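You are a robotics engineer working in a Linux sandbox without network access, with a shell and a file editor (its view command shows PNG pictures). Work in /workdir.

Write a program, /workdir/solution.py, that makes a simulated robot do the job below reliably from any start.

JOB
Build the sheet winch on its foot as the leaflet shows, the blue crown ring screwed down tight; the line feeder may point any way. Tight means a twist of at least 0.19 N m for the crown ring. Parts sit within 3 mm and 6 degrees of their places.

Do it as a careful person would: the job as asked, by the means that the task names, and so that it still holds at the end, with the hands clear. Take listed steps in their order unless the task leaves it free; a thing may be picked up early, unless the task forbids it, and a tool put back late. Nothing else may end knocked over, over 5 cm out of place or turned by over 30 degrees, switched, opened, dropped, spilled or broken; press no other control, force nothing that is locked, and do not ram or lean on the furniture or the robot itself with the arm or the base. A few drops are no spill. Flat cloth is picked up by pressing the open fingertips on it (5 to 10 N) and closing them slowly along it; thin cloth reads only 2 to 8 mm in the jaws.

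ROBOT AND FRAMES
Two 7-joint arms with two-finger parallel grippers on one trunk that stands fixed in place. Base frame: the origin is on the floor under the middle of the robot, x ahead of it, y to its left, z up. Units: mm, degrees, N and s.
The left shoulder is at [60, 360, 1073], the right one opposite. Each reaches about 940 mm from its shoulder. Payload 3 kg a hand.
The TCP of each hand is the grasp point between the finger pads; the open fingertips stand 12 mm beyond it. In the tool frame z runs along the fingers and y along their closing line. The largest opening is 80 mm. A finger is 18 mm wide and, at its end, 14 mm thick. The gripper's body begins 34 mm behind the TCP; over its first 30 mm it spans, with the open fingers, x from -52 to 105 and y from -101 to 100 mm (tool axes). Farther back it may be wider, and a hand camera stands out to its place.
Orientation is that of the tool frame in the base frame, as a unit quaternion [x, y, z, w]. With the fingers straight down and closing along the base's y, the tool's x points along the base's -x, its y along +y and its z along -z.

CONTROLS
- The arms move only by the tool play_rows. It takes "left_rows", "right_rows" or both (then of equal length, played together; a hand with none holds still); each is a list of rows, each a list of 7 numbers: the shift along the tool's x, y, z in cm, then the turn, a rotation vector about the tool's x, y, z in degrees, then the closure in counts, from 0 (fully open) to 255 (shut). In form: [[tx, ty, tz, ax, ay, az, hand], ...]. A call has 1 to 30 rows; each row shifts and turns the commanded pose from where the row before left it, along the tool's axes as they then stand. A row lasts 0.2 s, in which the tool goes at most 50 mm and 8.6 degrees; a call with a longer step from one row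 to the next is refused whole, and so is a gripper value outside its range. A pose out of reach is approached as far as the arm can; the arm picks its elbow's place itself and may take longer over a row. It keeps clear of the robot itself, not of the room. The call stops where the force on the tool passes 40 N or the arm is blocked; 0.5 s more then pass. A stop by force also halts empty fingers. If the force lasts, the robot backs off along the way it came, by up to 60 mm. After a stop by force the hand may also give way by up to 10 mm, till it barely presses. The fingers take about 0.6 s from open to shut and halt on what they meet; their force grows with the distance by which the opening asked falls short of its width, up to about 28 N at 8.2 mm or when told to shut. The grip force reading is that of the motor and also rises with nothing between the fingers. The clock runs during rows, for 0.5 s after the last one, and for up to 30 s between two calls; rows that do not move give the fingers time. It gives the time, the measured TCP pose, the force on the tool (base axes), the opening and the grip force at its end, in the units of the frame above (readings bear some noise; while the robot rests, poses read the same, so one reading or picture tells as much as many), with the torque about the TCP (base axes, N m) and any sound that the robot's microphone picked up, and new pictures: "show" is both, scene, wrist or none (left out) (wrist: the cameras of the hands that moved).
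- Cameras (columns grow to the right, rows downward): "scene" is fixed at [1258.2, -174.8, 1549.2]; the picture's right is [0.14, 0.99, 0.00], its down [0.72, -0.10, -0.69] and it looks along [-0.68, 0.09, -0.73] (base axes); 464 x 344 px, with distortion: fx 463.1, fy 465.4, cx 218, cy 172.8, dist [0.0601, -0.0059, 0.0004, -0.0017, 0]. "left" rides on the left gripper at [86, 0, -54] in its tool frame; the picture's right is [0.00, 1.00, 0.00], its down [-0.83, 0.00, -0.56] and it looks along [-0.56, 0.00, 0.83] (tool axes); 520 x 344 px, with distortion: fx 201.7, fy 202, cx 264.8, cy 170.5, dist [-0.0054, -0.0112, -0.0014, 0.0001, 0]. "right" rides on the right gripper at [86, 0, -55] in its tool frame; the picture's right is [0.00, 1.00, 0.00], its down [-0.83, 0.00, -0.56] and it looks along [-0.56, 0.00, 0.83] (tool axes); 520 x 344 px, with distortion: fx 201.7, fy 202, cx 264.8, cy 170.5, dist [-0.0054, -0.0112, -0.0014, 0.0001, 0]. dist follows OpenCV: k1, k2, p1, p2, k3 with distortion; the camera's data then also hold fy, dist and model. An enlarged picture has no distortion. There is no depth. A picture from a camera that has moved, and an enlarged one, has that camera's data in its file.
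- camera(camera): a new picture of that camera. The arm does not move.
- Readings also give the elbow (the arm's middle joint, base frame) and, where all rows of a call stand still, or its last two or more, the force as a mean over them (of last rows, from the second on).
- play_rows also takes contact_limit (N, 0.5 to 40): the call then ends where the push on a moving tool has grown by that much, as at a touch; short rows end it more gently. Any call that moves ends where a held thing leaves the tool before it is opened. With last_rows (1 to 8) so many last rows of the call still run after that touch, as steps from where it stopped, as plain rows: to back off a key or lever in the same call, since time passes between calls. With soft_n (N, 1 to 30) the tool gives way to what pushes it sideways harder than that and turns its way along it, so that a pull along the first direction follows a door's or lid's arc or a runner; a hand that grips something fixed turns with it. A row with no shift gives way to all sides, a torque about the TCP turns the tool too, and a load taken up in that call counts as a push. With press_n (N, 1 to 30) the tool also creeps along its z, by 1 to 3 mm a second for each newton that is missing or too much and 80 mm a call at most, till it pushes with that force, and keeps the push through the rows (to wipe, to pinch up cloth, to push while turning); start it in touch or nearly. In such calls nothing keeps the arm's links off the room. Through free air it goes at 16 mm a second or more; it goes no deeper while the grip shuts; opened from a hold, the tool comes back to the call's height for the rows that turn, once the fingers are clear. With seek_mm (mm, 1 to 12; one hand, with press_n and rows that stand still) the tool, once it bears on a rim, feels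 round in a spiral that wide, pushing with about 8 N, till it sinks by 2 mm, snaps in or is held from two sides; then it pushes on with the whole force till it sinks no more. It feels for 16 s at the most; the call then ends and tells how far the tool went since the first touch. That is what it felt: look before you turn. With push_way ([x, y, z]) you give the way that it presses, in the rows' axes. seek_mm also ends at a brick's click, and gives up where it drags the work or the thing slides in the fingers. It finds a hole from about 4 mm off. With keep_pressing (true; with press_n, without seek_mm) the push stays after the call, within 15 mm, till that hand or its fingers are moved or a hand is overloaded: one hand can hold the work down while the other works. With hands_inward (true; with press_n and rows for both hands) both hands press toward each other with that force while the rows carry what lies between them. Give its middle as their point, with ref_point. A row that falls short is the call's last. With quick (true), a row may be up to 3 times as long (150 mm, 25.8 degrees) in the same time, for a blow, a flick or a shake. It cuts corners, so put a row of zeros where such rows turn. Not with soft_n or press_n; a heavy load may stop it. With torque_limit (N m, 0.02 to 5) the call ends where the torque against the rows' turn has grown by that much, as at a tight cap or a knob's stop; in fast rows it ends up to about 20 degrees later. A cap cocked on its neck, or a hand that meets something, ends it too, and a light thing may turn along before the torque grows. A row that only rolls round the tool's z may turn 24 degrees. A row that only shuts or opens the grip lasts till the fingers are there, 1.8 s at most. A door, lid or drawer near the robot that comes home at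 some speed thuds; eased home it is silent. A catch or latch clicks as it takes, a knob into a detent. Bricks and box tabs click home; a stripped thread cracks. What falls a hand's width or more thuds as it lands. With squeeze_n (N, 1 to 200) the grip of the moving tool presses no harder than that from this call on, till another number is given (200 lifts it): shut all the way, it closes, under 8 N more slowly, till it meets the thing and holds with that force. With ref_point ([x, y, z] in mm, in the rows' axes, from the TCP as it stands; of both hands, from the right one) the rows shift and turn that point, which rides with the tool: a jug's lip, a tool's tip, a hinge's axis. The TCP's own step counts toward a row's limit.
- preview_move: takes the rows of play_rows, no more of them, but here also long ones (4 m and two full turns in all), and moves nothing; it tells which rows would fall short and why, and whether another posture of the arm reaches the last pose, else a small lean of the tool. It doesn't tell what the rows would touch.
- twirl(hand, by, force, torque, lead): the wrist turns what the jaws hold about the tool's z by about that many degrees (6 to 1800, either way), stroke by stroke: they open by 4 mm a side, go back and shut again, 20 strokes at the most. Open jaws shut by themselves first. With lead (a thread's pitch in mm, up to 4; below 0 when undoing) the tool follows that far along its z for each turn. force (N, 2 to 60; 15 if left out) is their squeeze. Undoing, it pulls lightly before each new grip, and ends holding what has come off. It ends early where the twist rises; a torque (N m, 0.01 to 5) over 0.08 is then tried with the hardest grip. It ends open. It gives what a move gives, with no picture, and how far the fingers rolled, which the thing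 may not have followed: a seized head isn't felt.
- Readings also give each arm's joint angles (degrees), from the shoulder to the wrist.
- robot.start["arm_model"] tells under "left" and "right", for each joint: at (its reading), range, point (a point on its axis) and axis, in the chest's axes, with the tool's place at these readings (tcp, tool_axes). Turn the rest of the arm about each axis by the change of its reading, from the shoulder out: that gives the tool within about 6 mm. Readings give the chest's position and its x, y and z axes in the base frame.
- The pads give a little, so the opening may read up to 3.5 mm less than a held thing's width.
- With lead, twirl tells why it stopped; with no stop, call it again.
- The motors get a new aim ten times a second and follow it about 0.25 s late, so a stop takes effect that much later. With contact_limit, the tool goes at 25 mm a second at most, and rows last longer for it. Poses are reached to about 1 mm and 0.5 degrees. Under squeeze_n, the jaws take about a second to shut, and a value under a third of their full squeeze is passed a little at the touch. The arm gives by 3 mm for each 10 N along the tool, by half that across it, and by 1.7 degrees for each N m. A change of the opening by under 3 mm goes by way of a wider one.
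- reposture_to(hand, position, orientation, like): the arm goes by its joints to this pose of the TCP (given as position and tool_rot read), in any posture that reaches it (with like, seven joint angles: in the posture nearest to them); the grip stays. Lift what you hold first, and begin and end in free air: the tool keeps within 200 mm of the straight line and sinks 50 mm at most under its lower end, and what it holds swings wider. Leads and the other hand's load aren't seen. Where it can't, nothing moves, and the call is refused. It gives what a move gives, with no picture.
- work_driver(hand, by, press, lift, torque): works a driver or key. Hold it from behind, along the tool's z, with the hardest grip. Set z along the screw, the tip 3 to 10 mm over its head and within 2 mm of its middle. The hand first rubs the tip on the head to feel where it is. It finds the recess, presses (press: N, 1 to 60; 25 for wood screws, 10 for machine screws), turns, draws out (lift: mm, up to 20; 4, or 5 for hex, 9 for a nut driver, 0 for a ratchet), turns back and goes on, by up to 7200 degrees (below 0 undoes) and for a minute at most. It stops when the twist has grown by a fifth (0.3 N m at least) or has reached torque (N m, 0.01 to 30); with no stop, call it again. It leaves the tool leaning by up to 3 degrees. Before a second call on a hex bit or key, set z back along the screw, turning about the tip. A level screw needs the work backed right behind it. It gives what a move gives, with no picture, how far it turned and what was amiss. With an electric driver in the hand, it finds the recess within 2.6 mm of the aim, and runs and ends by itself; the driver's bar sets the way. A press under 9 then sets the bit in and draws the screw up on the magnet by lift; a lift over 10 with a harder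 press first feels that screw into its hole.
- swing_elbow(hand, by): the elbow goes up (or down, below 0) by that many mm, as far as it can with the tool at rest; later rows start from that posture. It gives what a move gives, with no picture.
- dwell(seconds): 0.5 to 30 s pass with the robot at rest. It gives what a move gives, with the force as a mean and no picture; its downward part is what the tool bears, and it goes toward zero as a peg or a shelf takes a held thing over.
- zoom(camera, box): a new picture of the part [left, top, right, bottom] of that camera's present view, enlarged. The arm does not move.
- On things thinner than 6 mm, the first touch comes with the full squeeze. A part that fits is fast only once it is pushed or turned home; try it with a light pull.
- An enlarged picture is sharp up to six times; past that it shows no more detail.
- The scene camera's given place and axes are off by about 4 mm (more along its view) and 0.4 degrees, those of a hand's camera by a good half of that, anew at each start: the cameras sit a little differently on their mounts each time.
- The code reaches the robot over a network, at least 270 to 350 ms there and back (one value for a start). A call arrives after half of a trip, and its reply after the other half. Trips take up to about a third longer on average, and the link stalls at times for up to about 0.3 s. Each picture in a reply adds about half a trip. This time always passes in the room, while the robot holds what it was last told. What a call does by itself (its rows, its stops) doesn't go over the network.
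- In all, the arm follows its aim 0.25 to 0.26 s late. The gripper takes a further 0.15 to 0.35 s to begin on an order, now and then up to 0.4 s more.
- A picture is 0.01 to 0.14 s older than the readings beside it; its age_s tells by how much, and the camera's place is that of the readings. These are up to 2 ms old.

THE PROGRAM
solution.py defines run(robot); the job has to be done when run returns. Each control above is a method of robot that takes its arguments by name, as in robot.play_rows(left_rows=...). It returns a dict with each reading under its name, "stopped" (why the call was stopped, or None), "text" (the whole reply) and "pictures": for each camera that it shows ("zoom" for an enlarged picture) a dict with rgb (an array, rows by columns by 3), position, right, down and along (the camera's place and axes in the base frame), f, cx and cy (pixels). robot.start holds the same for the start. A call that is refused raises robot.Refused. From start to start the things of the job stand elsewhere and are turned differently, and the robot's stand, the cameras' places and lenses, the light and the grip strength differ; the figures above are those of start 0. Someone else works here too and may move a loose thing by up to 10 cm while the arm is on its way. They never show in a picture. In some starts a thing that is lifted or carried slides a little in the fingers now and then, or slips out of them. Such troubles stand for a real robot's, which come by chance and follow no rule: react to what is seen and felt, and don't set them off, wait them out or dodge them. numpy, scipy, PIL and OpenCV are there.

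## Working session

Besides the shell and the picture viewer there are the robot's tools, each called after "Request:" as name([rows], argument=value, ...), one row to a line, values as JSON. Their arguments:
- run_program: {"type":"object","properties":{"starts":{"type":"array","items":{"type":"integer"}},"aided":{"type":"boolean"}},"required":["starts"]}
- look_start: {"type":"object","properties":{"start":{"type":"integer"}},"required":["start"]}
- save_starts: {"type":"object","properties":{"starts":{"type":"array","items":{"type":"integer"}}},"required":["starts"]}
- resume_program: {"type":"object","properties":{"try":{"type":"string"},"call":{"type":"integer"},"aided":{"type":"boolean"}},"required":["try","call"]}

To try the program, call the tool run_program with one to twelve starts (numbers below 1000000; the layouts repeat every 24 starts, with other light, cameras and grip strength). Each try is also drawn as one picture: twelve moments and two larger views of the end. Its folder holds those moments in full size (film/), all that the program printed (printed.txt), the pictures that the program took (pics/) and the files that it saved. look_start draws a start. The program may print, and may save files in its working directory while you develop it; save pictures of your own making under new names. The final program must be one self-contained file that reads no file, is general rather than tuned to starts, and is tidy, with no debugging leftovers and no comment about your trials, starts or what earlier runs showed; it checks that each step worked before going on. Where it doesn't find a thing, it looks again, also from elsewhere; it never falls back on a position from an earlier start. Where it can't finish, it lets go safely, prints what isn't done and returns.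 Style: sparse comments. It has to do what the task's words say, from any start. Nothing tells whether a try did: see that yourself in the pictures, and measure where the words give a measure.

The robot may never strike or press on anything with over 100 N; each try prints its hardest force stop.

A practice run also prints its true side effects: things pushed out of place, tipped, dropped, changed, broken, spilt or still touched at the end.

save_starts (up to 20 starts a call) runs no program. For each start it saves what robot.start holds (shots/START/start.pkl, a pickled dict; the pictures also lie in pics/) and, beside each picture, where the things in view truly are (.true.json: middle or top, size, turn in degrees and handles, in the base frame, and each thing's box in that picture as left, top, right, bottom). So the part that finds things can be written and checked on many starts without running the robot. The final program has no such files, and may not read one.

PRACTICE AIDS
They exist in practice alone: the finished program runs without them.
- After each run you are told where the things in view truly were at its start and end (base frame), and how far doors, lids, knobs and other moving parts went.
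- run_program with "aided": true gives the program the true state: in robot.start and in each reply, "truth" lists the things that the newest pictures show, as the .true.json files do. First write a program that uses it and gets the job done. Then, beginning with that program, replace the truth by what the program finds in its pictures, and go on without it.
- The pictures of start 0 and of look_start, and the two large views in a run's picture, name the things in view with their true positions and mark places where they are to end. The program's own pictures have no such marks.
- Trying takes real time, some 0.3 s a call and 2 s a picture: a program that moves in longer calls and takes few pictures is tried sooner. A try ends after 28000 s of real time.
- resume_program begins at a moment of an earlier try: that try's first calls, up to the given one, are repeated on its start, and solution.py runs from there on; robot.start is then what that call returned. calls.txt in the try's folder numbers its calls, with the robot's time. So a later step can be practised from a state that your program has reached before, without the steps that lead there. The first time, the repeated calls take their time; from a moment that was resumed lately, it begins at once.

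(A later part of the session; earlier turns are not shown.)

View /workdir/runs/030_start20/film.png

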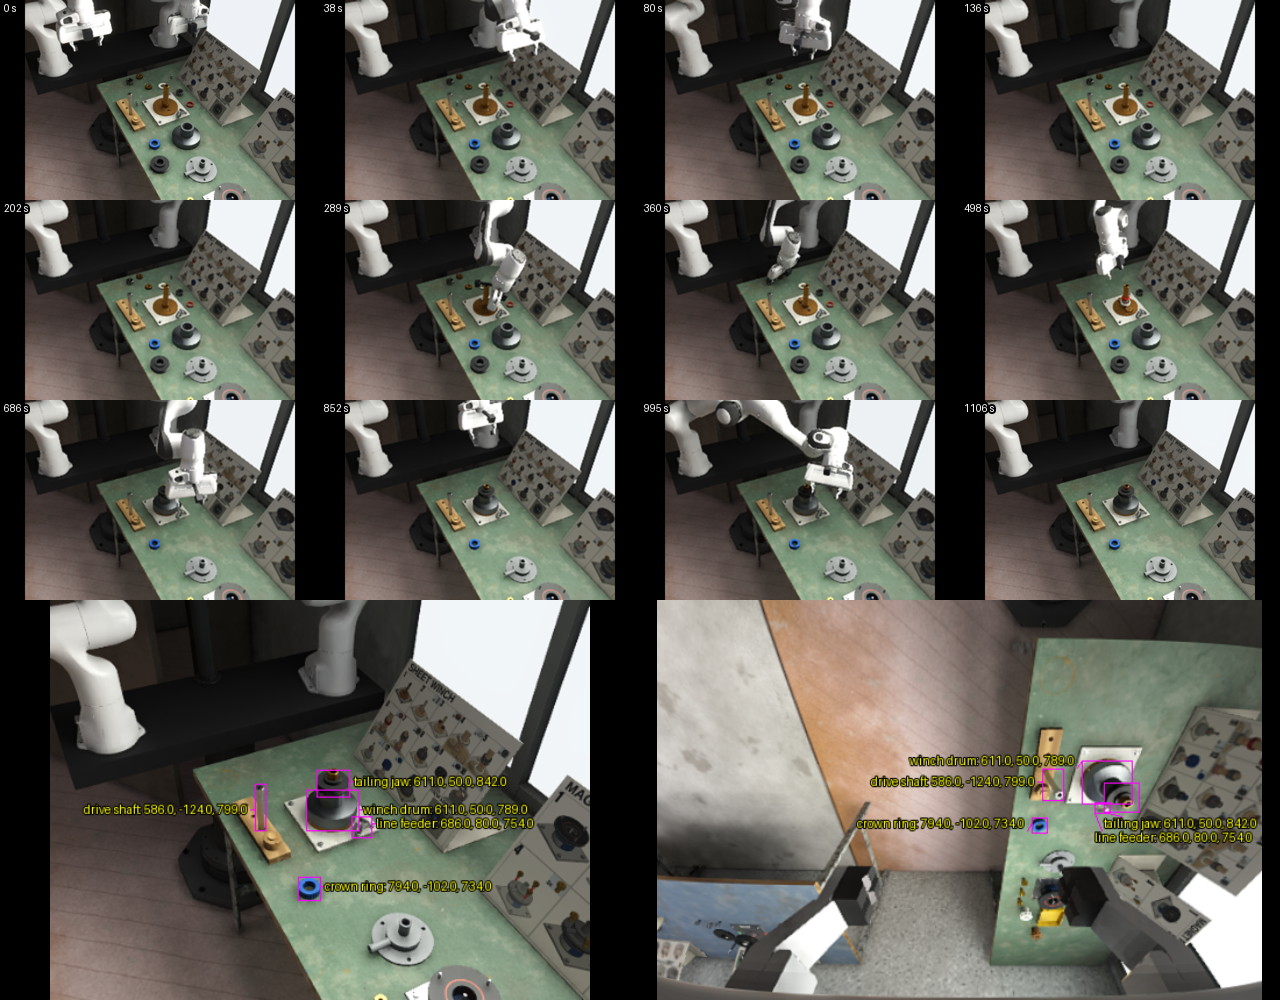

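View /workdir/runs/030_start125/film.png

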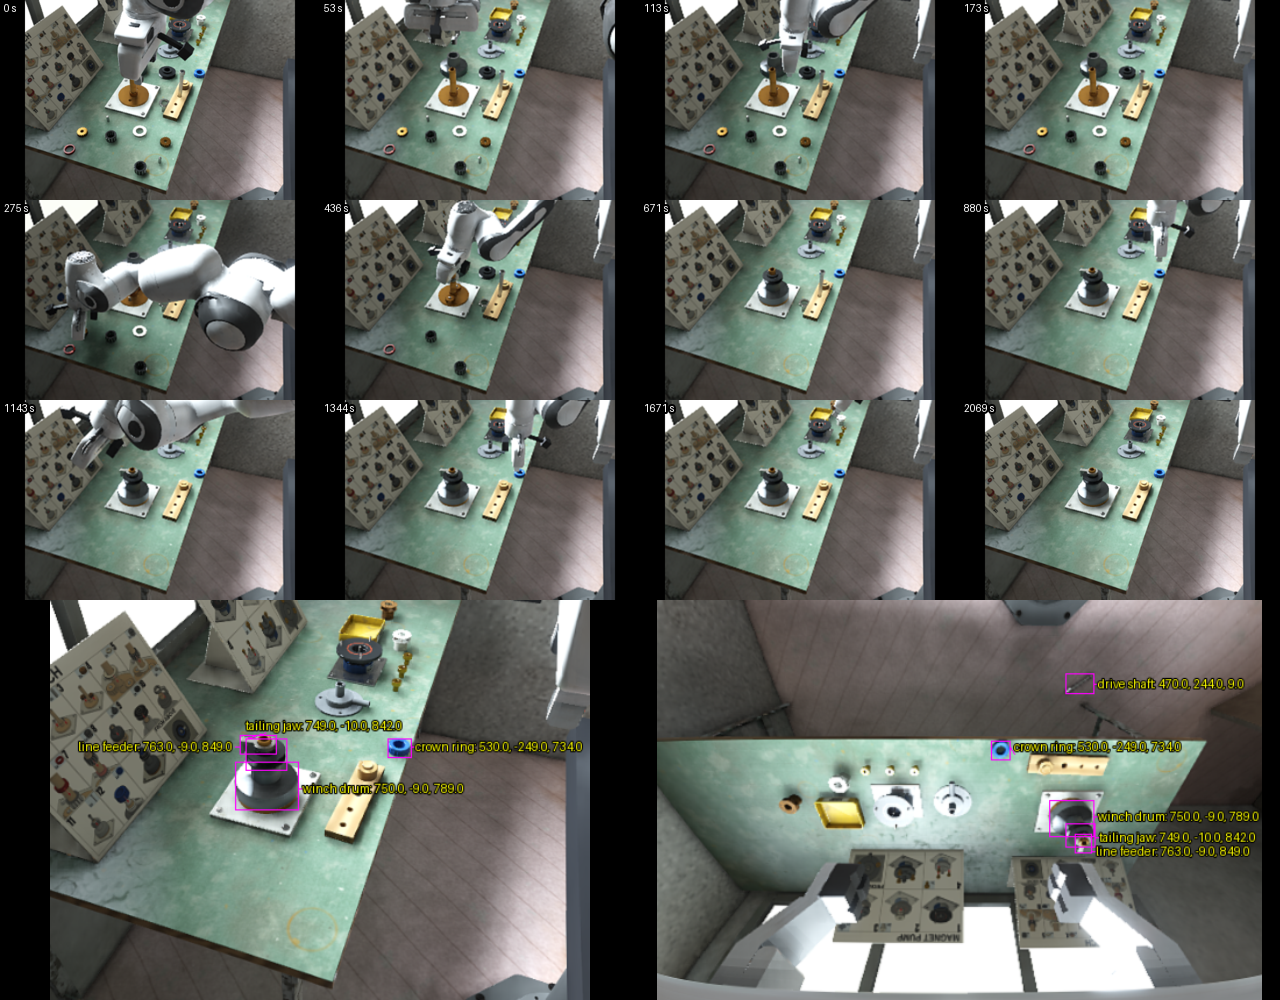

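```bash
cd /workdir
ls runs/030_start20/pics | wc -l; head -c 600 runs/030_start20/pics/010_zoom.json; sed -n 1,12p runs/030_start20/calls.txt
```

```text
638
1 1.3 s play_rows
2 3.4 s reposture_to
3 5.7 s reposture_to
4 6.2 s zoom
5 6.6 s zoom
6 7.2 s zoom
7 7.6 s zoom
8 12.8 s reposture_to
9 13.1 s zoom
10 13.6 s zoom
11 14.1 s zoom
12 14.5 s zoomhead: cannot open 'runs/030_start20/pics/010_zoom.json' for reading: No such file or directory
```

```bash
cd /workdir; ls; ls dev; cat dev/build.sh; cat dev/p1_base.py dev/p2_shapes.py
```

```text
dev
joints.txt
log.txt
pics
runs
shots
solution.py
start0
tmp
__pycache__
build.sh
collect.py
data.py
debug.py
debug_base.py
ed.py
fault.json
lg.sh
lib0.py
lib1.py
mont.py
old
p1_base.py
p2_shapes.py
p3_vision.py
p4_arm.py
p5_plan.py
p6_job.py
rl.py
t1.py
t10.py
t11.py
t12.py
t13.py
t14.py
t15.py
t16.py
t17.py
t18.py
t19.py
t2.py
t20.py
t20b.py
t21.py
t22.py
t23.py
t24.py
t25.py
t26.py
t27.py
t28.py
t29.py
t3.py
t30.py
t31.py
t32.py
t33.py
t34.py
t35.py
t36.py
t37.py
t38.py
t39.py
t4.py
t40.py
t41.py
t42.py
t43.py
t44.py
t45.py
t46.py
t47.py
t48.py
t49.py
t5.py
t50.py
t6.py
t7.py
t8.py
t9.py
v2
v3
v5
v6
v7
v9
vt.py
#!/bin/bash
# build.sh [debug]: concatenates the sources into solution.py
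cd /workdir; cat dev/p1_base.py dev/p2_shapes.py dev/p3_vision.py dev/p4_arm.py dev/p5_plan.py dev/p6_job.py > solution.py
[ -n "$1" ] && cat dev/debug.py >> solution.py
python -c "import ast;ast.parse(open('solution.py').read())"; wc -l solution.py
"""Builds the sheet winch on its foot, in the leaflet's order, and screws the crown ring tight."""
from copy import copy
from dataclasses import dataclass, field
from functools import lru_cache, partial
from itertools import islice, product

import cv2
import numpy as np
from scipy.spatial.transform import Rotation

DOWN = np.diag([-1.0, 1.0, -1.0])
UP = np.array([0.0, 0.0, 1.0])


class Trouble(Exception):
    """A step did not work."""


class Lost(Trouble):
    """A thing cannot be found."""


# ---------------------------------------------------------------- frames

def frame(position=(0, 0, 0), axes=np.eye(3)):
    position, axes = np.asarray(position, float), np.asarray(axes, float)
    out = np.zeros(np.broadcast_shapes(position.shape[:-1], axes.shape[:-2]) + (4, 4))
    out[..., :3, :3], out[..., :3, 3], out[..., 3, 3] = axes, position, 1
    return out


def spin(vector):
    """Rotation matrices of rotation vectors in degrees."""
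    vector = np.asarray(vector, float)
    return Rotation.from_rotvec(vector.reshape(-1, 3), degrees=True).as_matrix().reshape(vector.shape + (3,))


def turn(axis, degrees):
    return frame(axes=spin(np.multiply.outer(degrees, np.eye(3)["xyz".index(axis)])))


def rotation_vector(axes):
    return Rotation.from_matrix(axes).as_rotvec(degrees=True)


def inverse(pose):
    return np.linalg.inv(pose)


def apply(pose, points):
    return points @ np.swapaxes(pose[..., :3, :3], -1, -2) + pose[..., None, :3, 3]


def shifted(pose, by):
    return frame(by) @ pose


def norm(vectors):
    return np.linalg.norm(vectors, axis=-1)


def unit(vectors):
    return vectors / np.maximum(norm(vectors), 1e-9)[..., None]


def grid(*axes):
    return np.stack(np.meshgrid(*axes, indexing="ij"), -1).reshape(-1, len(axes)).astype(float)


def tool_pose(position, angles):
    """Angles: yaw about the vertical, lean of the closing line, tilt about it (camera side up)."""
    angles = np.asarray(angles, float)
    axes = Rotation.from_euler("ZXY", angles.reshape(-1, 3) * [-1, 1, 1], degrees=True).as_matrix()
    return frame(position, DOWN @ axes.reshape(angles.shape + (3,)))


def slant(pose):
    """Angle of a frame's z axis from the vertical."""
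    return np.degrees(np.arccos(np.clip(pose[..., 2, 2], -1, 1)))


# ---------------------------------------------------------------- shapes

def beyond(*gaps):
    """Signed distance from a solid, given the gaps to its pairs of faces."""
    return np.sqrt(sum(np.maximum(gap, 0) ** 2 for gap in gaps)) + np.minimum(np.maximum.reduce(gaps), 0)


def circle(radius, z, x=0, y=0, count=25):
    angles = np.linspace(0, 2 * np.pi, count)
    return np.c_[x + radius * np.cos(angles), y + radius * np.sin(angles), np.full(count, z)]


def strokes(line, weight):
    """Rows of middle, direction and weight for the pieces of a polyline."""
    return np.c_[(line[1:] + line[:-1]) / 2, unit(np.diff(line, axis=0)), np.full(len(line) - 1, weight)]


def straight(start, end, weight):
    return strokes(np.linspace(start, end, int(np.clip(norm(end - start) / 3, 3, 24))), weight)


@dataclass
class Tube:
    inner: float
    outer: float
    low: float
    high: float
    x: float = 0
    y: float = 0

    def distance(self, points):
        radius = np.hypot(points[..., 0] - self.x, points[..., 1] - self.y)
        across = np.maximum(radius - self.outer, self.inner - radius) if self.inner else radius - self.outer
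        return beyond(across, np.maximum(self.low - points[..., 2], points[..., 2] - self.high))

    def edges(self, eye):
        near, far = (self.high, self.low) if eye[2] > self.low else (self.low, self.high)
        centre, out = np.array([self.x, self.y, 0]), []
        for radius in filter(None, (self.inner, self.outer)):
            count = int(np.clip(2.4 * radius, 25, 65))
            out += [strokes(circle(radius, near, self.x, self.y, count), 1),
                    strokes(circle(radius, far, self.x, self.y, count), FAINT)]
        way = (eye - centre)[:2]
        if norm(way) > self.outer:
            for angle in np.arctan2(way[1], way[0]) + np.arccos(self.outer / norm(way)) * np.array([-1, 1]):
                side = centre + self.outer * np.array([np.cos(angle), np.sin(angle), 0])
                out.append(straight(side + near * UP, side + far * UP, FAINT))
        return np.vstack(out)

    def gleams(self, eye):
        """Lines of light and shade along a shiny rod."""
        angles = np.arctan2(eye[1], eye[0]) + np.arcsin(np.linspace(-0.75, 0.75, 7))
        sides = self.outer * np.c_[np.cos(angles), np.sin(angles), 0 * angles]
        return np.vstack([straight(side + (self.low + 1) * UP, side + (self.high - 1) * UP, 0.6) for side in sides])


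class Box:
    def __init__(self, xs, ys, zs, pose=np.eye(4)):
        spans = np.array([xs, ys, zs], float)
        self.half = np.ptp(spans, axis=1) / 2
        self.pose = pose @ frame(spans.mean(1))
        self.seen_from = {}

    def distance(self, points):
        return beyond(*np.moveaxis(np.abs((points - self.pose[:3, 3]) @ self.pose[:3, :3]) - self.half, -1, 0))

    def edges(self, eye):
        up = np.sign((eye - self.pose[:3, 3]) @ self.pose[:3, 2] + self.half[2])
        if up not in self.seen_from:
            signs = grid([-1, 1], [-1, 1], [-1, 1])
            corners = apply(self.pose, signs * self.half)
            self.seen_from[up] = np.vstack([
                straight(corners[i], corners[j], 1 if signs[i, 2] == signs[j, 2] == up else FAINT)
                for i in range(8) for j in range(i) if np.sum(signs[i] != signs[j]) == 1])
        return self.seen_from[up]

    def balls(self, radius):
        """Rows of centre and radius for balls that fill the box."""
        spans = [np.linspace(-h, h, int(np.ceil(1.3 * h / radius)) + 1) for h in np.maximum(self.half - radius, 0)]
        centres = apply(self.pose, grid(*spans))
        return np.c_[centres, np.full(len(centres), radius)]


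@dataclass(eq=False)
class Kind:
    """A shape, with z up from its underside.

    `colours` bounds the log ratios red/green, blue/green and own/surrounding brightness at the points `face`.
    `bulk` holds solids that are in the way but show no sure edges; `holes` are cut out of it all.
    """
    name: str
    solids: list
    radius: float = 0
    height: float = 0
    face: np.ndarray = None
    colours: list = None
    bulk: list = field(default_factory=list)
    holes: list = field(default_factory=list)

    def distance(self, points):
        outside = np.minimum.reduce([solid.distance(points) for solid in self.solids + self.bulk])
        return np.maximum.reduce([outside, *(-hole.distance(points) for hole in self.holes)])

    def edges(self, eye):
        return np.vstack([solid.edges(eye) for solid in self.solids])


@dataclass(eq=False)
class Thing:
    kind: Kind
    pose: np.ndarray
    match: float = 0

    @property
    def place(self):
        return self.pose[:3, 3]

    @property
    def lying(self):
        return abs(self.pose[2, 2]) < 0.6

    @property
    def centre(self):
        rim = self.rim()
        return (rim.max(0) + rim.min(0)) / 2

    def rim(self):
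        """Points on all its edges."""
        return apply(self.pose, self.edges(self.place + 9000 * UP)[:, :3])

    def edges(self, eye, held=False):
        """Rows of middle, direction and weight, in its own frame."""
        eye = apply(inverse(self.pose), eye[None])[0]
        edges = self.kind.edges(eye)
        if self.lying and self.kind in PARTS or held and self.kind is PIN:
            edges[:, 6] = 1
        if self.lying and self.kind in RODS and not held:
            edges[np.abs(edges[:, 5]) > 0.9, 6] = 2.7
            edges = np.vstack([edges, self.kind.solids[0].gleams(eye)])
        return edges

    def face(self):
        """Points where it shows its colour."""
        if self.lying and self.kind in PARTS and self.kind is not FEEDER:
            axis = np.outer(np.linspace(0.15, 0.85, 12), self.kind.height * UP)
            return apply(self.pose, axis) + 0.6 * self.kind.radius * UP
        return apply(self.pose, self.kind.face)

    def distance(self, points, limit):
        """Signed distance of points, cut off at `limit`."""
        local = (points - self.place) @ self.pose[:3, :3]
        near = np.maximum(np.abs(local[..., 0]), np.abs(local[..., 1])) < self.kind.radius + limit
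        near &= local[..., 2] < self.kind.height + limit
        out = np.full(near.shape, limit, float)
        if near.any():
            out[near] = np.minimum(self.kind.distance(local[near]), out[near])
        return out


class Pads:
    """The edges of the finger pads that the hand's camera sees."""
    ENDS = np.array([[9, 1, 9, 9, 13, 9], [9, 9.3, -5, 9, 9.3, 8], [9, 14.1, -5, 9, 14.1, 8], [9, 1, -6, 9, 9, -6],
                     [-9, 1, -6, -9, 8, -6], [-8, 0, -6, 8, 0, -6], [-8, 8.2, -6, 8, 8.2, -6], [9, 0, -6, 9, 0, 1]])

    def __init__(self, opening):
        ends = self.ENDS.reshape(-1, 2, 3) + [0, opening / 2, 0]
        self.lines = np.vstack([strokes(np.linspace(*pair, 9) * [1, sign, 1], 1) for pair in ends for sign in (-1, 1)])

    def edges(self, eye):
        return self.lines


def finger_boxes(opening):
    """Boxes of the fingers in the tool frame, each with the radius of its corners."""
    return [(Box((-width, width), sign * (opening / 2 + np.array([0, thickness])), span), radius) for sign in (-1, 1)
            for width, thickness, span, radius in ((9, 14, (-5, 12), 3), (10, 20, (-15, -3), 5), (11, 26, (-36, -13), 7))]


BODY_BOXES = [(Box((-19, 19), (-101, 101), (-105, -34)), 13), (Box((-26, 26), (-86, 86), (-108, -80)), 14),
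              (Box((-32, 32), (-44, 44), (-108, -72)), 18), (Box((-52, -19), (-17, 17), (-82, -45)), 8),
              (Box((79, 103), (-12, 12), (-80, -52)), 6), (Box((30, 80), (-6, 6), (-100, -70)), 6),
              (Box((-46, 46), (-46, 46), (-200, -106)), 30), (Box((-36, 36), (-92, 92), (-165, -104)), 16)]
TABLE = 725.0
FAINT = 0.3
GREY, ANY, ORANGE = [(-0.13, 0.12), (-0.14, 0.13)], [(-9, 9)], [(0.05, 0.55), (-1.1, -0.25)]
PIN = Kind("gear pin", [Tube(0, 5, 1.1, 26.3)], 5, 27, circle(2, 27), [(-0.08, 0.08), (-0.07, 0.1)] + ANY)
GEAR = Kind("gear", [Tube(5.4, 18.8, 0, 14.3), Tube(5.4, 6.3, 0, 14.3)], 19, 14, circle(11, 14), ORANGE + ANY)
THRUST = Kind("thrust ring", [Tube(13.4, 25, 0, 8)], 25, 8, circle(19, 8), GREY + [(0.15, 9)])
CAGE = Kind("roller cage", [Tube(14, 19.2, 0, 22)], 20, 22, circle(16.5, 22), GREY + [(-9, 0.1)])
SPACER = Kind("bearing spacer", [Tube(13.5, 18.5, 0, 10)], 18.5, 10, circle(16, 10), [(0.5, 9)] + ANY + ANY)
DRUM = Kind("drum", [Tube(0, 62, 0, 27), Tube(20.3, 28.1, 44, 80)], 63, 80, circle(24, 80), GREY + ANY,
            [Tube(0, 50, 20, 35), Tube(0, 38, 20, 42)])
JAW = Kind("tailing jaw", [Tube(13.6, 38, 0, 18), Tube(13.6, 21.7, 18, 26.7)], 38, 27, circle(30, 18), GREY + [(-9, 0)])
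FEEDER = Kind("line feeder", [Tube(13.5, 21, 0, 8), Box((20, 46.8), (-6.2, 6.2), (3, 8)),
                              Box((41.5, 46.8), (-6.2, 6.2), (-22, 3))], 47, 8, circle(17, 8), [(-0.15, 0.2), (-0.25, 0.13)] + ANY)
FEEDER_RING = Kind("feeder ring", FEEDER.solids[:1], 21, 8, FEEDER.face, FEEDER.colours)
SHAFT = Kind("drive shaft", [Tube(0, 7, 0, 126), Tube(0, 10.2, 126, 140)], 10.5, 140, circle(8.5, 140), GREY + ANY)
CROWN = Kind("crown ring", [Tube(13.5, 23.1, 0, 18)], 24, 18, circle(18, 18), [(-9, -0.2), (0.1, 9)] + ANY)
PARTS = (DRUM, JAW, CROWN, SPACER, THRUST, GEAR, FEEDER, CAGE, SHAFT, PIN)
RODS = (PIN, SHAFT)
REVERSIBLE = (CROWN, SPACER, THRUST, GEAR, CAGE, PIN)
FOOT = Kind("foot", [Box((-94.5, 94.5), (-84.4, 84.4), (0, 10.5)), Tube(0, 61.7, 11.5, 22), Tube(0, 13, 41, 147),
                     Tube(8.1, 11.9, 147, 148.2), *[Tube(0, 6.2, 21.9, 22, x) for x in (-37, 37)]],
            95, 148, circle(52, 22), ORANGE + ANY,
            [Box((-93, 93), (-83, 83), (0, 12)), Tube(0, 16, 22, 41), *[Tube(0, 9, 0, 18, x, y) for x, y in grid([-81, 81], [-70, 70])]],
            [Tube(0, 6.5, 12, 30, x) for x in (-37, 37)])
BLOCK = Kind("parts block", [Box((-110, 110), (-28, 28), (0, 19)), Tube(0, 20.8, 19, 40.5, 70.5), Tube(0, 11, 40.5, 46.5, 70.5),
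                             *[Tube(0, 5.6, 18.9, 19, x) for x in (-85, -40)]], 110, 47, circle(20, 19, -15), ORANGE + ANY,
             holes=[Tube(0, 6.5, 4, 30, x) for x in (-85, -40)])
PUMP = Kind("pump housing", [Tube(0, 61.5, 0, 5), Tube(0, 34, 5, 21), Tube(7.7, 10.5, 21, 55.5)], 85, 56, circle(42, 5), GREY + ANY,
            [Tube(70, 84, 0, 22)])
SPOT = Kind("changed spot", [Tube(0, 20, -6, 6)], 20, 6, circle(8, 0))
LEAN = frame([0, -2, 1]) @ turn("x", 60.6)
# The second box of the leaflet is its dark picture of the winch from above.
LEAFLET = Kind("leaflet", [Box((-210, 210), (0, 300), (-3, 0), LEAN), Box((102, 179), (15, 83.5), (-0.1, 0), LEAN)], 900, 1500,
               apply(LEAN, grid(np.arange(-195, 200, 15), [20, 45], [0])), [(-0.05, 0.15), (-0.3, 0)] + ANY,
               [Box((-210, 800), (0, 300), (-100, -2), LEAN), Box((-900, 900), (240, 500), (0, 1500))])
# Heights of the bench, the foot's plate, the parts block and the foot's flange.
LEVELS = np.array([0, 12, 19, 22])


def overturn(kind):
    return frame(kind.height * UP) @ turn("x", 180.0)


def side_pitch(kind):
    return 88.5 if kind is SHAFT else 90


def standing(yaws=(0,)):
    return frame(TABLE * UP) @ turn("z", np.array(yaws, float))


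def laid(kind, pitch, yaws, lifts=(0,), spun=0):
    """Poses of a part that is spun about its axis, pitched and yawed, over the origin and `lifts` above the bench."""
    pose = turn("y", float(pitch)) @ turn("z", float(spun))
    rim = np.vstack([Thing(kind, pose).rim(), apply(pose, np.outer([0, kind.height], UP))])
    pose = shifted(pose, -np.r_[(rim.max(0) + rim.min(0))[:2] / 2, rim[:, 2].min()])
    return np.array([frame((TABLE + lift) * UP) @ turn("z", yaw) @ pose for yaw, lift in grid(yaws, lifts)])
```

```bash
cd /workdir; cat dev/p3_vision.py
```

```text
# ---------------------------------------------------------------- pictures

CAMERA = frame([85.6, 0, -54.6], spin([0, -34.2, 0]) @ spin([0, 0, 90]))
CONTRASTS = np.array([[0.5, 0.7, 0.4], [6, -6, 0], [1, 1, -2]])


def gradients(rgb, sigma):
    """Products of the colour gradient's x and y, summed over the contrasts."""
    tone = cv2.GaussianBlur(cv2.transform(np.log(rgb.astype(np.float32) + 20), CONTRASTS), (0, 0), sigma)
    gx, gy = (cv2.Sobel(tone, -1, dx, 1 - dx, scale=sigma / 8) for dx in (1, 0))
    return [np.einsum("ijk,ijk->ij", a, b) for a, b in ((gx, gx), (gy, gy), (gx, gy))]


def edge_field(rgb, sigma):
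    """Colour gradient at twice its angle, scaled so that any clean edge peaks near 1."""
    xx, yy, xy = gradients(rgb, sigma)
    peak = cv2.dilate(xx + yy, np.ones((2 * round(1.5 * sigma) + 1,) * 2)) + 0.06 ** 2
    return np.dstack([(xx - yy) / peak, 2 * xy / peak])


def edge_pattern(ways):
    """What the edge field holds on edges that run these ways."""
    x, y = unit(ways).T
    return np.c_[y * y - x * x, -2 * x * y].astype(np.float32)


def sample(image, columns, rows):
    return cv2.remap(image, columns, rows, cv2.INTER_LINEAR, borderMode=cv2.BORDER_REFLECT)


def hidden(points, eye, things):
    steps = np.minimum(np.cumsum(np.linspace(1.2, 10, 44)), norm(eye - points)[:, None])
    rays = points[:, None] + steps[..., None] * unit(eye - points)[:, None]
    return sum((thing.distance(rays, 1).min(1) < -0.15 for thing in things), np.zeros(len(points))) > 0


@lru_cache(40)
def blurred_edges(picture, level):
    if level:
        return cv2.GaussianBlur(blurred_edges(picture, 0), (0, 0), 2.0 ** (level - 1))
    return edge_field(picture.rgb, 1.2) * picture.mask


class Picture:
    def __init__(self, data, arm):
        self.arm, self.rgb, self.holding = arm, data["rgb"], bool(arm.held)
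        self.given = frame(data["position"], np.c_[data["right"], data["down"], data["along"]])
        self.lens = np.array([[data["f"], 0, data["cx"]], [0, data["f"], data["cy"]], [0, 0, 1]])
        self.tool = self.given @ inverse(CAMERA)
        self.pads = Thing(Pads(80 * (1 - arm.closure / 255)), self.tool)
        self.hand = Thing(Kind("hand", [box for box, _ in finger_boxes(arm.opening)], 101, 12), self.tool)
        self.mask = np.float16(1)

    @property
    def pose(self):
        return self.given @ self.arm.mount_error

    def project(self, points):
        local = apply(inverse(self.pose), points)
        return self.lens[:2, 2] + self.lens[0, 0] * local[..., :2] / np.maximum(local[..., 2:], 1)

    def covers(self, points):
        pixels = self.project(points)
        return np.all((pixels > 3) & (pixels < np.array(self.rgb.shape[1::-1]) - 4), axis=-1)

    def colours(self, points):
        return sample(self.rgb, *self.project(points).T[:, None].astype(np.float32))[0]

    def field(self, blur):
        return blurred_edges(self, int(np.clip(round(np.log2(max(blur, 0.1)) + 1), 0, 5)))

    def ground(self, origin=(0, 0)):
        """The map from millimetres on the bench to pixels."""
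        return self.lens @ (inverse(self.pose) @ frame([*origin, TABLE]))[:3, [0, 1, 3]]

    def news(self, earlier):
        """A copy that keeps only the edges which an earlier picture from the same place lacks."""
        old = cv2.warpPerspective(earlier.rgb, earlier.ground() @ inverse(self.ground()), self.rgb.shape[1::-1],
                                  flags=cv2.INTER_LINEAR | cv2.WARP_INVERSE_MAP, borderMode=cv2.BORDER_REPLICATE)
        now, then = (np.sqrt(sum(gradients(rgb, 1.2)[:2])) for rgb in (self.rgb, old))
        gain = np.maximum(now - 1.5 * cv2.dilate(then, np.ones((3, 3))), 0)
        return self.masked(gain / (gain + 0.03)).without([self.hand, earlier.hand])

    def without(self, things):
        """A copy that lacks the edges on and round these things."""
        keep = np.ones(self.rgb.shape[:2], np.uint8)
        for thing in things:
            for solid in thing.kind.solids:
                hull = cv2.convexHull(self.project(apply(thing.pose, solid.edges(9000 * UP)[:, :3])).astype(np.int32))
                cv2.fillConvexPoly(keep, hull, 0)
                cv2.polylines(keep, [hull], True, 0, 10)
        return self.masked(keep)

    def masked(self, shares):
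        picture = copy(self)
        picture.mask = self.mask * shares[..., None].astype(np.float16)
        return picture


class Outline:
    """The edges of a thing that a picture should show."""

    def __init__(self, picture, thing, screens=()):
        self.picture = picture
        eye = picture.pose[:3, 3]
        edges = thing.edges(eye, picture.holding)
        edges = edges[picture.covers(apply(thing.pose, edges[:, :3]))]
        edges = edges[~hidden(apply(thing.pose, edges[:, :3]), eye, screens)]
        # Teeth make a poor circle, so less is asked of a gear.
        self.points, self.weight = edges[:, :3], edges[:, 6].sum() * (0.8 if thing.kind is GEAR else 1)
        ends = [picture.project(apply(thing.pose, self.points + share * edges[:, 3:6])) for share in (0, 1)]
        self.pattern = edge_pattern(ends[1] - ends[0]) * edges[:, 6:].astype(np.float32)
        self.scale = picture.lens[0, 0] / norm(thing.place - eye)

    def thinned(self, count):
        """Keeps about so many points."""
        every = 1 + len(self.points) // count
        self.points, self.pattern = self.points[::every], every * self.pattern[::every]
        return self

    def score(self, poses, blur=0, mounts=None):
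        camera = self.picture.pose if mounts is None else self.picture.given @ mounts
        rows = (self.picture.lens @ inverse(camera)[..., :3, :] @ poses).astype(np.float32)
        x, y, depth = np.moveaxis(rows, 1, 0) @ np.c_[self.points, np.ones(len(self.points))].T.astype(np.float32)
        depth = np.maximum(depth, 1)
        seen = sample(self.picture.field(blur * self.scale), x / depth, y / depth)
        return seen.reshape(len(seen), -1) @ self.pattern.ravel()


def outlines(pictures, thing, others=()):
    rim = thing.rim()
    lines = [Outline(picture, thing, [thing, picture.hand, *others]) for picture in pictures
             if picture.covers(rim).sum() > 8]
    return [line for line in lines if line.weight > 8]


def climb(score, spread, blur, rounds, count):
    """Cross-entropy search round zero for the highest score(values, blur); the blur shrinks as it goes."""
    random = np.random.default_rng(0)
    free = np.flatnonzero(spread)
    mean, cover = np.zeros(len(free)), np.diag(np.square(spread, dtype=float)[free])
    values, bound = np.zeros((count, len(spread))), 3 * np.asarray(spread)[free]
    for width in np.geomspace(blur, 0.1, rounds):
        values[:, free] = np.clip(random.multivariate_normal(mean, cover, count), -bound, bound)
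        values[0, free] = mean
        best = values[np.argsort(-score(values, width))[:count // 8]][:, free]
        cover = 0.3 * cover + 0.7 * (best - mean).T @ (best - mean) / len(best)
        mean = best.mean(0)
    values[0, free] = mean
    return values[0]


def nudge(values):
    return frame(values[..., :3], spin(values[..., 3:6]))


def refine(thing, pictures, spread, others=(), about=None, rounds=10):
    """Fits a thing's edges, shifting and turning it in the frame `about` by some `spread` (mm, degrees)."""
    about = frame(thing.centre) if about is None else about
    lines = outlines(pictures, thing, others)
    if not lines:
        return Thing(thing.kind, thing.pose)
    weight, start = sum(line.weight for line in lines), inverse(about) @ thing.pose
    spread = np.array(spread, float)

    def score(values, blur):
        poses = about @ nudge(values) @ start
        return (sum(line.score(poses, blur) for line in lines) / weight
                - 0.001 * np.sum((values / np.maximum(spread, 1e-6)) ** 2, 1))

    values = climb(score, spread, 0.6 * spread[:3].max(), rounds, 40 * np.count_nonzero(spread))
    pose = about @ nudge(values) @ start
    return Thing(thing.kind, pose, float(sum(line.score(pose[None])[0] for line in lines) / weight))


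def calibrate(arm, foot, pictures, finger_pictures):
    """Fits the camera's place on its mount and the foot's place together."""
    fingers = [Outline(picture, picture.pads) for picture in finger_pictures]
    spread = np.array([2.5, 2.5, 2.5, 0.3, 0.3, 0.3, 3, 3, 0, 0, 0, 2])
    for share in (1, 0.3):
        lines = outlines(pictures, foot)
        weight, mount = sum(line.weight for line in lines), arm.mount_error
        before = np.r_[mount[:3, 3], rotation_vector(mount[:3, :3])]

        def score(values, blur):
            poses, mounts = foot.pose @ nudge(values[:, 6:]), nudge(before + values[:, :6])
            return (sum(line.score(poses, blur, mounts) for line in lines) / weight
                    + sum(line.score(line.picture.pads.pose, blur, mounts) / line.weight for line in fingers) / 6
                    - 0.001 * np.sum(((before + values[:, :6]) / spread[:6]) ** 2, 1))

        values = climb(score, share * spread, 2.5 * share, 20, 300)
        arm.mount_error = nudge(before + values[:6])
        foot = Thing(foot.kind, foot.pose @ nudge(values[6:]), float(sum(
            line.score(foot.pose @ nudge(values[None, 6:]))[0] for line in lines) / weight))
    return foot


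def off_colour(thing, pictures, others=()):
    """How far the colour of a thing's face lies outside the bounds of its kind."""
    face = thing.face()
    around = np.vstack([circle(min(thing.kind.radius, 90) + gap, TABLE, *thing.place[:2]) for gap in (12, 25, 40)])
    found = []
    for picture in pictures:
        shown = picture.covers(face)
        if shown.sum() > 8:
            shown &= ~hidden(face + UP, picture.pose[:3, 3], [picture.hand, *others])
        if shown.sum() > 8:
            own, table = (np.median(np.log(picture.colours(points) + 10.0), axis=0)
                          for points in (face[shown], around))
            found.append([own[0] - own[1], own[2] - own[1], (own - table).mean()])
    if not found:
        return 1.0
    colour = np.median(found, axis=0)
    return float(np.abs(colour - np.clip(colour, *np.transpose(thing.kind.colours))) @ [1, 1, 0.4])


def shows_teeth(gear, picture, others):
    """Whether light and shade alternate round a gear's side, as they do on its 18 teeth."""
    points = apply(gear.pose, np.vstack([circle(19, z, count=145)[1:] for z in (6, 9, 12)]))
    eye = picture.pose[:3, 3]
    shown = picture.covers(points) & ~hidden(points + 2 * unit(eye - points), eye, [gear, picture.hand, *others])
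    tone = np.where(shown, np.log(picture.colours(points).sum(1) + 30.0), np.nan).reshape(3, -1)
    ripple = np.abs(2 * tone - np.roll(tone, 4, 1) - np.roll(tone, -4, 1))
    return np.sum(ripple > 0.16) > max(np.sum(ripple <= 0.16), 20)


def sunk(thing, others):
    """Whether a thing would take up the room of another."""
    rim = thing.rim()
    rim = np.vstack([rim, (rim + rim.mean(0)) / 2])
    return any(np.mean(other.distance(rim, 1) < -1.5) > 0.1 for other in others)


def clashes(thing, others):
    return any(norm((thing.place - other.place)[:2]) < 11 for other in others) or sunk(thing, others)


class Overhead:
    """The edges in several views, laid over each other on level planes with cells of 2 mm."""

    def __init__(self, pictures, centre, half):
        self.pictures, self.corner, self.size = pictures, np.array(centre[:2]) - half, half
        self.views = {}
        for picture in pictures:
            warp = picture.ground(self.corner - 0.5)
            layers = np.dstack([picture.rgb, np.pad(np.full(np.array(picture.rgb.shape[:2]) - 6, 1, np.uint8), 3)])
            layers = cv2.warpPerspective(layers, warp, (2 * half, 2 * half), borderMode=cv2.BORDER_REPLICATE,
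                                         flags=cv2.INTER_LINEAR | cv2.WARP_INVERSE_MAP)
            left, top, width, height = cv2.boundingRect(layers[..., 3].copy())
            if min(width, height) > 8:
                window = np.s_[top:top + height, left:left + width]
                field = np.zeros((2 * half, 2 * half, 3), np.float32)
                field[window] = np.dstack([edge_field(layers[window][..., :3], 1.0), np.ones((height, width))])
                field[window] *= layers[window][..., 3:]
                eye = tuple(picture.pose[:3, 3].round())
                self.views[eye] = self.views.get(eye, 0) + cv2.resize(field, (half, half), interpolation=cv2.INTER_AREA)
        for field in self.views.values():
            field /= np.maximum(field[..., 2:], 1)

    def plane(self, z):
        total = np.zeros((self.size, self.size, 3), np.float32)
        for eye, field in self.views.items():
            scale = (eye[2] - TABLE) / (eye[2] - z)
            warp = np.c_[scale * np.eye(2), (1 - scale) * (eye[:2] - self.corner) / 2]
            total += cv2.warpAffine(field, warp, total.shape[:2], flags=cv2.INTER_LINEAR | cv2.WARP_INVERSE_MAP)
        return [total[..., i] / (total[..., 2] + 0.5) for i in (0, 1)]

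    def search(self, kind, rests, count):
        """The best places for a kind of thing that lies in one of these poses, shifted along the table."""
        best, which = np.zeros((self.size, self.size), np.float32), np.zeros((self.size, self.size), int)
        plane_at = lru_cache(None)(self.plane)
        for index, rest in enumerate(rests):
            edges = Thing(kind, rest).edges(9000 * UP)
            points = apply(rest, edges[:, :3])
            keep = np.flatnonzero((edges[:, 6] == 1) & (points[:, 2] < TABLE + 150))
            keep = keep[~hidden(points[keep], 9000 * UP, [Thing(kind, rest)])]
            keep = keep[::1 + len(keep) // 70]
            total = np.zeros_like(best)
            for point, pattern in zip(points[keep], edge_pattern(edges[keep, 3:6] @ rest[:2, :3].T)):
                shift = np.round(point[1::-1] / 2).astype(int)
                source, target = (tuple(slice(max(s, 0), max(self.size + min(s, 0), 0)) for s in way) for way in (shift, -shift))
                for plane, share in zip(plane_at(3 * round(point[2] / 3)), pattern):
                    cv2.scaleAdd(plane[source], float(share / len(keep)), total[target], total[target])
            which[total > best] = index
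            best = np.maximum(best, total)
        peaks = np.argwhere((best == cv2.dilate(best, np.ones((9, 9)))) & (best > 0.03))
        peaks = peaks[np.argsort(-best[tuple(peaks.T)])[:count]]
        return [Thing(kind, shifted(rests[which[row, column]], [*self.corner + 2 * np.array([column, row]), 0]),
                      float(best[row, column])) for row, column in peaks]

    def find(self, kind, rests, count, others, plausible=lambda guess: True):
        """Up to `count` fits for a kind of thing, the surest first."""
        guesses = (guess for guess in self.search(FEEDER_RING if kind is FEEDER else kind, rests, 80)
                   if plausible(guess) and not clashes(Thing(guess.kind, shifted(guess.pose, 8 * UP * (kind is FEEDER))), others)
                   and off_colour(guess, self.pictures, others) < 0.12)
        fits = [fit_feeder(guess, self.pictures, others, 6) if kind is FEEDER else
                refine(guess, self.pictures, [2, 2, 0, 0, 0, yaw_spread(guess)], others, rounds=6)
                for guess in islice(guesses, count)]
        found = []
        for fit in sorted(fits, key=lambda fit: 2 * off_colour(fit, self.pictures, others) - fit.match):
            if fit.match > 0.2 and not clashes(fit, found):
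                found.append(fit)
        return found


def newness(spots, news):
    """For each spot, how many new edges lie round it."""
    total = np.zeros(len(spots))
    for picture in news:
        shown = picture.covers(spots)
        columns, rows = picture.project(spots[shown]).astype(int).T
        total[shown] += cv2.GaussianBlur(norm(picture.field(0)), (0, 0), 8)[rows, columns]
    return total


def hunt(kind, spot, views, news, others):
    """The best fit for a part that may lie any way near a spot, or None."""
    shape = FEEDER_RING if kind is FEEDER else kind
    size = np.hypot(shape.radius, shape.height / 2)
    step, reach, angle = np.clip(size / 9, 2.5, 6), 16 + 0.8 * size, np.clip(400 / size, 6, 15)
    lifts = max(spot[2] - TABLE - 30, 0) + np.arange(0, 36, 7)
    offsets = grid(np.arange(-reach, reach, step), np.arange(-reach, reach, step), lifts) + spot * [1, 1, 0]
    guesses = []
    for pitch in range(0, 127, 9) if kind is SHAFT else range(0, 181 if kind in (JAW, DRUM) else 91, 15):
        for rest in laid(shape, pitch, circling(1 + int(360 / angle * np.sin(np.radians(pitch))))):
            lines = [line.thinned(70) for line in outlines(views + news, Thing(shape, shifted(rest, offsets.mean(0))))]
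            poses = shifted(rest, offsets)
            scores = sum((line.score(poses, 0.6 * step) for line in lines), np.zeros(len(poses)))
            guesses.append(Thing(shape, poses[scores.argmax()].copy(), scores.max() / sum([line.weight for line in lines], 1)))
    guesses.sort(key=lambda guess: -guess.match)
    fits = [(fit_feeder if kind is FEEDER else fit_round)(guess, views, others) for guess in guesses[:6]]
    found = []
    for fit in fits:
        if fit.match > 0.25 and not sunk(fit, others) and off_colour(fit, views, others) < 0.15:
            new = refine(fit, news, [0.5, 0.5, 0, 0, 0, 0], others, rounds=4).match
            afloat = min(abs(gap_under(fit.rim(), others)), 10)
            found += [Thing(kind, fit.pose, fit.match + new - 0.01 * afloat)] * (new > 0.14 or fit.match > 0.45)
    return max(found, key=lambda fit: fit.match, default=None)


def yaw_spread(thing):
    if thing.kind in PARTS and slant(thing.pose) < 1:
        return 0
    return min(100 / norm(thing.rim() - thing.centre).max(), 6)


def circling(count):
    return np.arange(count) * 360 / count


RING_RESTS = np.concatenate([laid(FEEDER_RING, pitch, circling(count), np.arange(0, 42 - pitch / 2, 6))
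                             for pitch, count in ((0, 1), (20, 8), (36, 12))])


def fit_round(guess, pictures, others):
    """Fits a round part in any pose, but prefers one that is flat or on its side on a level face."""
    kind = guess.kind
    free = guess
    for share in (1, 0.4):
        free = refine(free, pictures, share * np.r_[2, 2, 3, np.full(3, min(200 / kind.height, 7))], others)
    axis = free.pose[:3, 2] * (np.sign(free.pose[2, 2]) if kind in REVERSIBLE else 1)
    yaw, pitch = np.degrees([np.arctan2(axis[1], axis[0]), np.arccos(np.clip(axis[2], -1, 1))])
    lift = free.rim()[:, 2].min() - TABLE
    level = LEVELS[np.abs(LEVELS - lift).argmin()]
    free, flat = (Thing(kind, shifted(laid(kind, angle, [yaw], [z])[0], free.centre * [1, 1, 0]), free.match)
                  for angle, z in ((pitch, max(lift, 0)), ((0, side_pitch(kind), 180)[round(pitch / 90)], level)))
    flat = refine(flat, pictures, [1.5, 1.5, 0, 0, 0, yaw_spread(flat) / 2], others)
    return flat if flat.match > free.match - 0.06 and gap_under(flat.rim(), others) > -2.5 else free


def fit_feeder(guess, pictures, others, rounds=10):
    """Fits the feeder's ring, then finds the arm and the leg that belong to it, either way up."""
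    ring = guess.pose if guess.pose[2, 2] > 0 else guess.pose @ overturn(FEEDER)
    ring = refine(Thing(FEEDER_RING, ring), pictures, [2, 2, 3, 7, 7, 7 * guess.lying], others, rounds=rounds)
    bar = Kind("bar", FEEDER.solids[1:2], 47, 8)
    starts = [guess.pose] * (guess.kind is FEEDER)
    for face in (np.eye(4), overturn(FEEDER)):
        poses = ring.pose @ turn("z", circling(60)) @ face
        scores = np.zeros(len(poses))
        for first in range(0, len(poses), 5):
            for line in outlines(pictures, Thing(bar, poses[first + 2]), [ring]):
                scores[first:first + 5] += line.score(poses[first:first + 5], 1)
        starts.append(poses[scores.argmax()])
    fits = [refine(Thing(FEEDER, pose), pictures, [1, 1, 1, 3, 3, 4], others, frame(pose[:3, 3]), rounds) for pose in starts]
    end = grid([42, 46], [-6, 6], [-22, 8])
    return max(fits, key=lambda fit: fit.match - 0.01 * min(abs(gap_under(apply(fit.pose, end), others)), 10))


def gap_under(points, others):
    """Least gap between these points and what could bear them."""
    return min(points[:, 2].min() - TABLE, *(other.distance(points, 30).min() for other in others))
```

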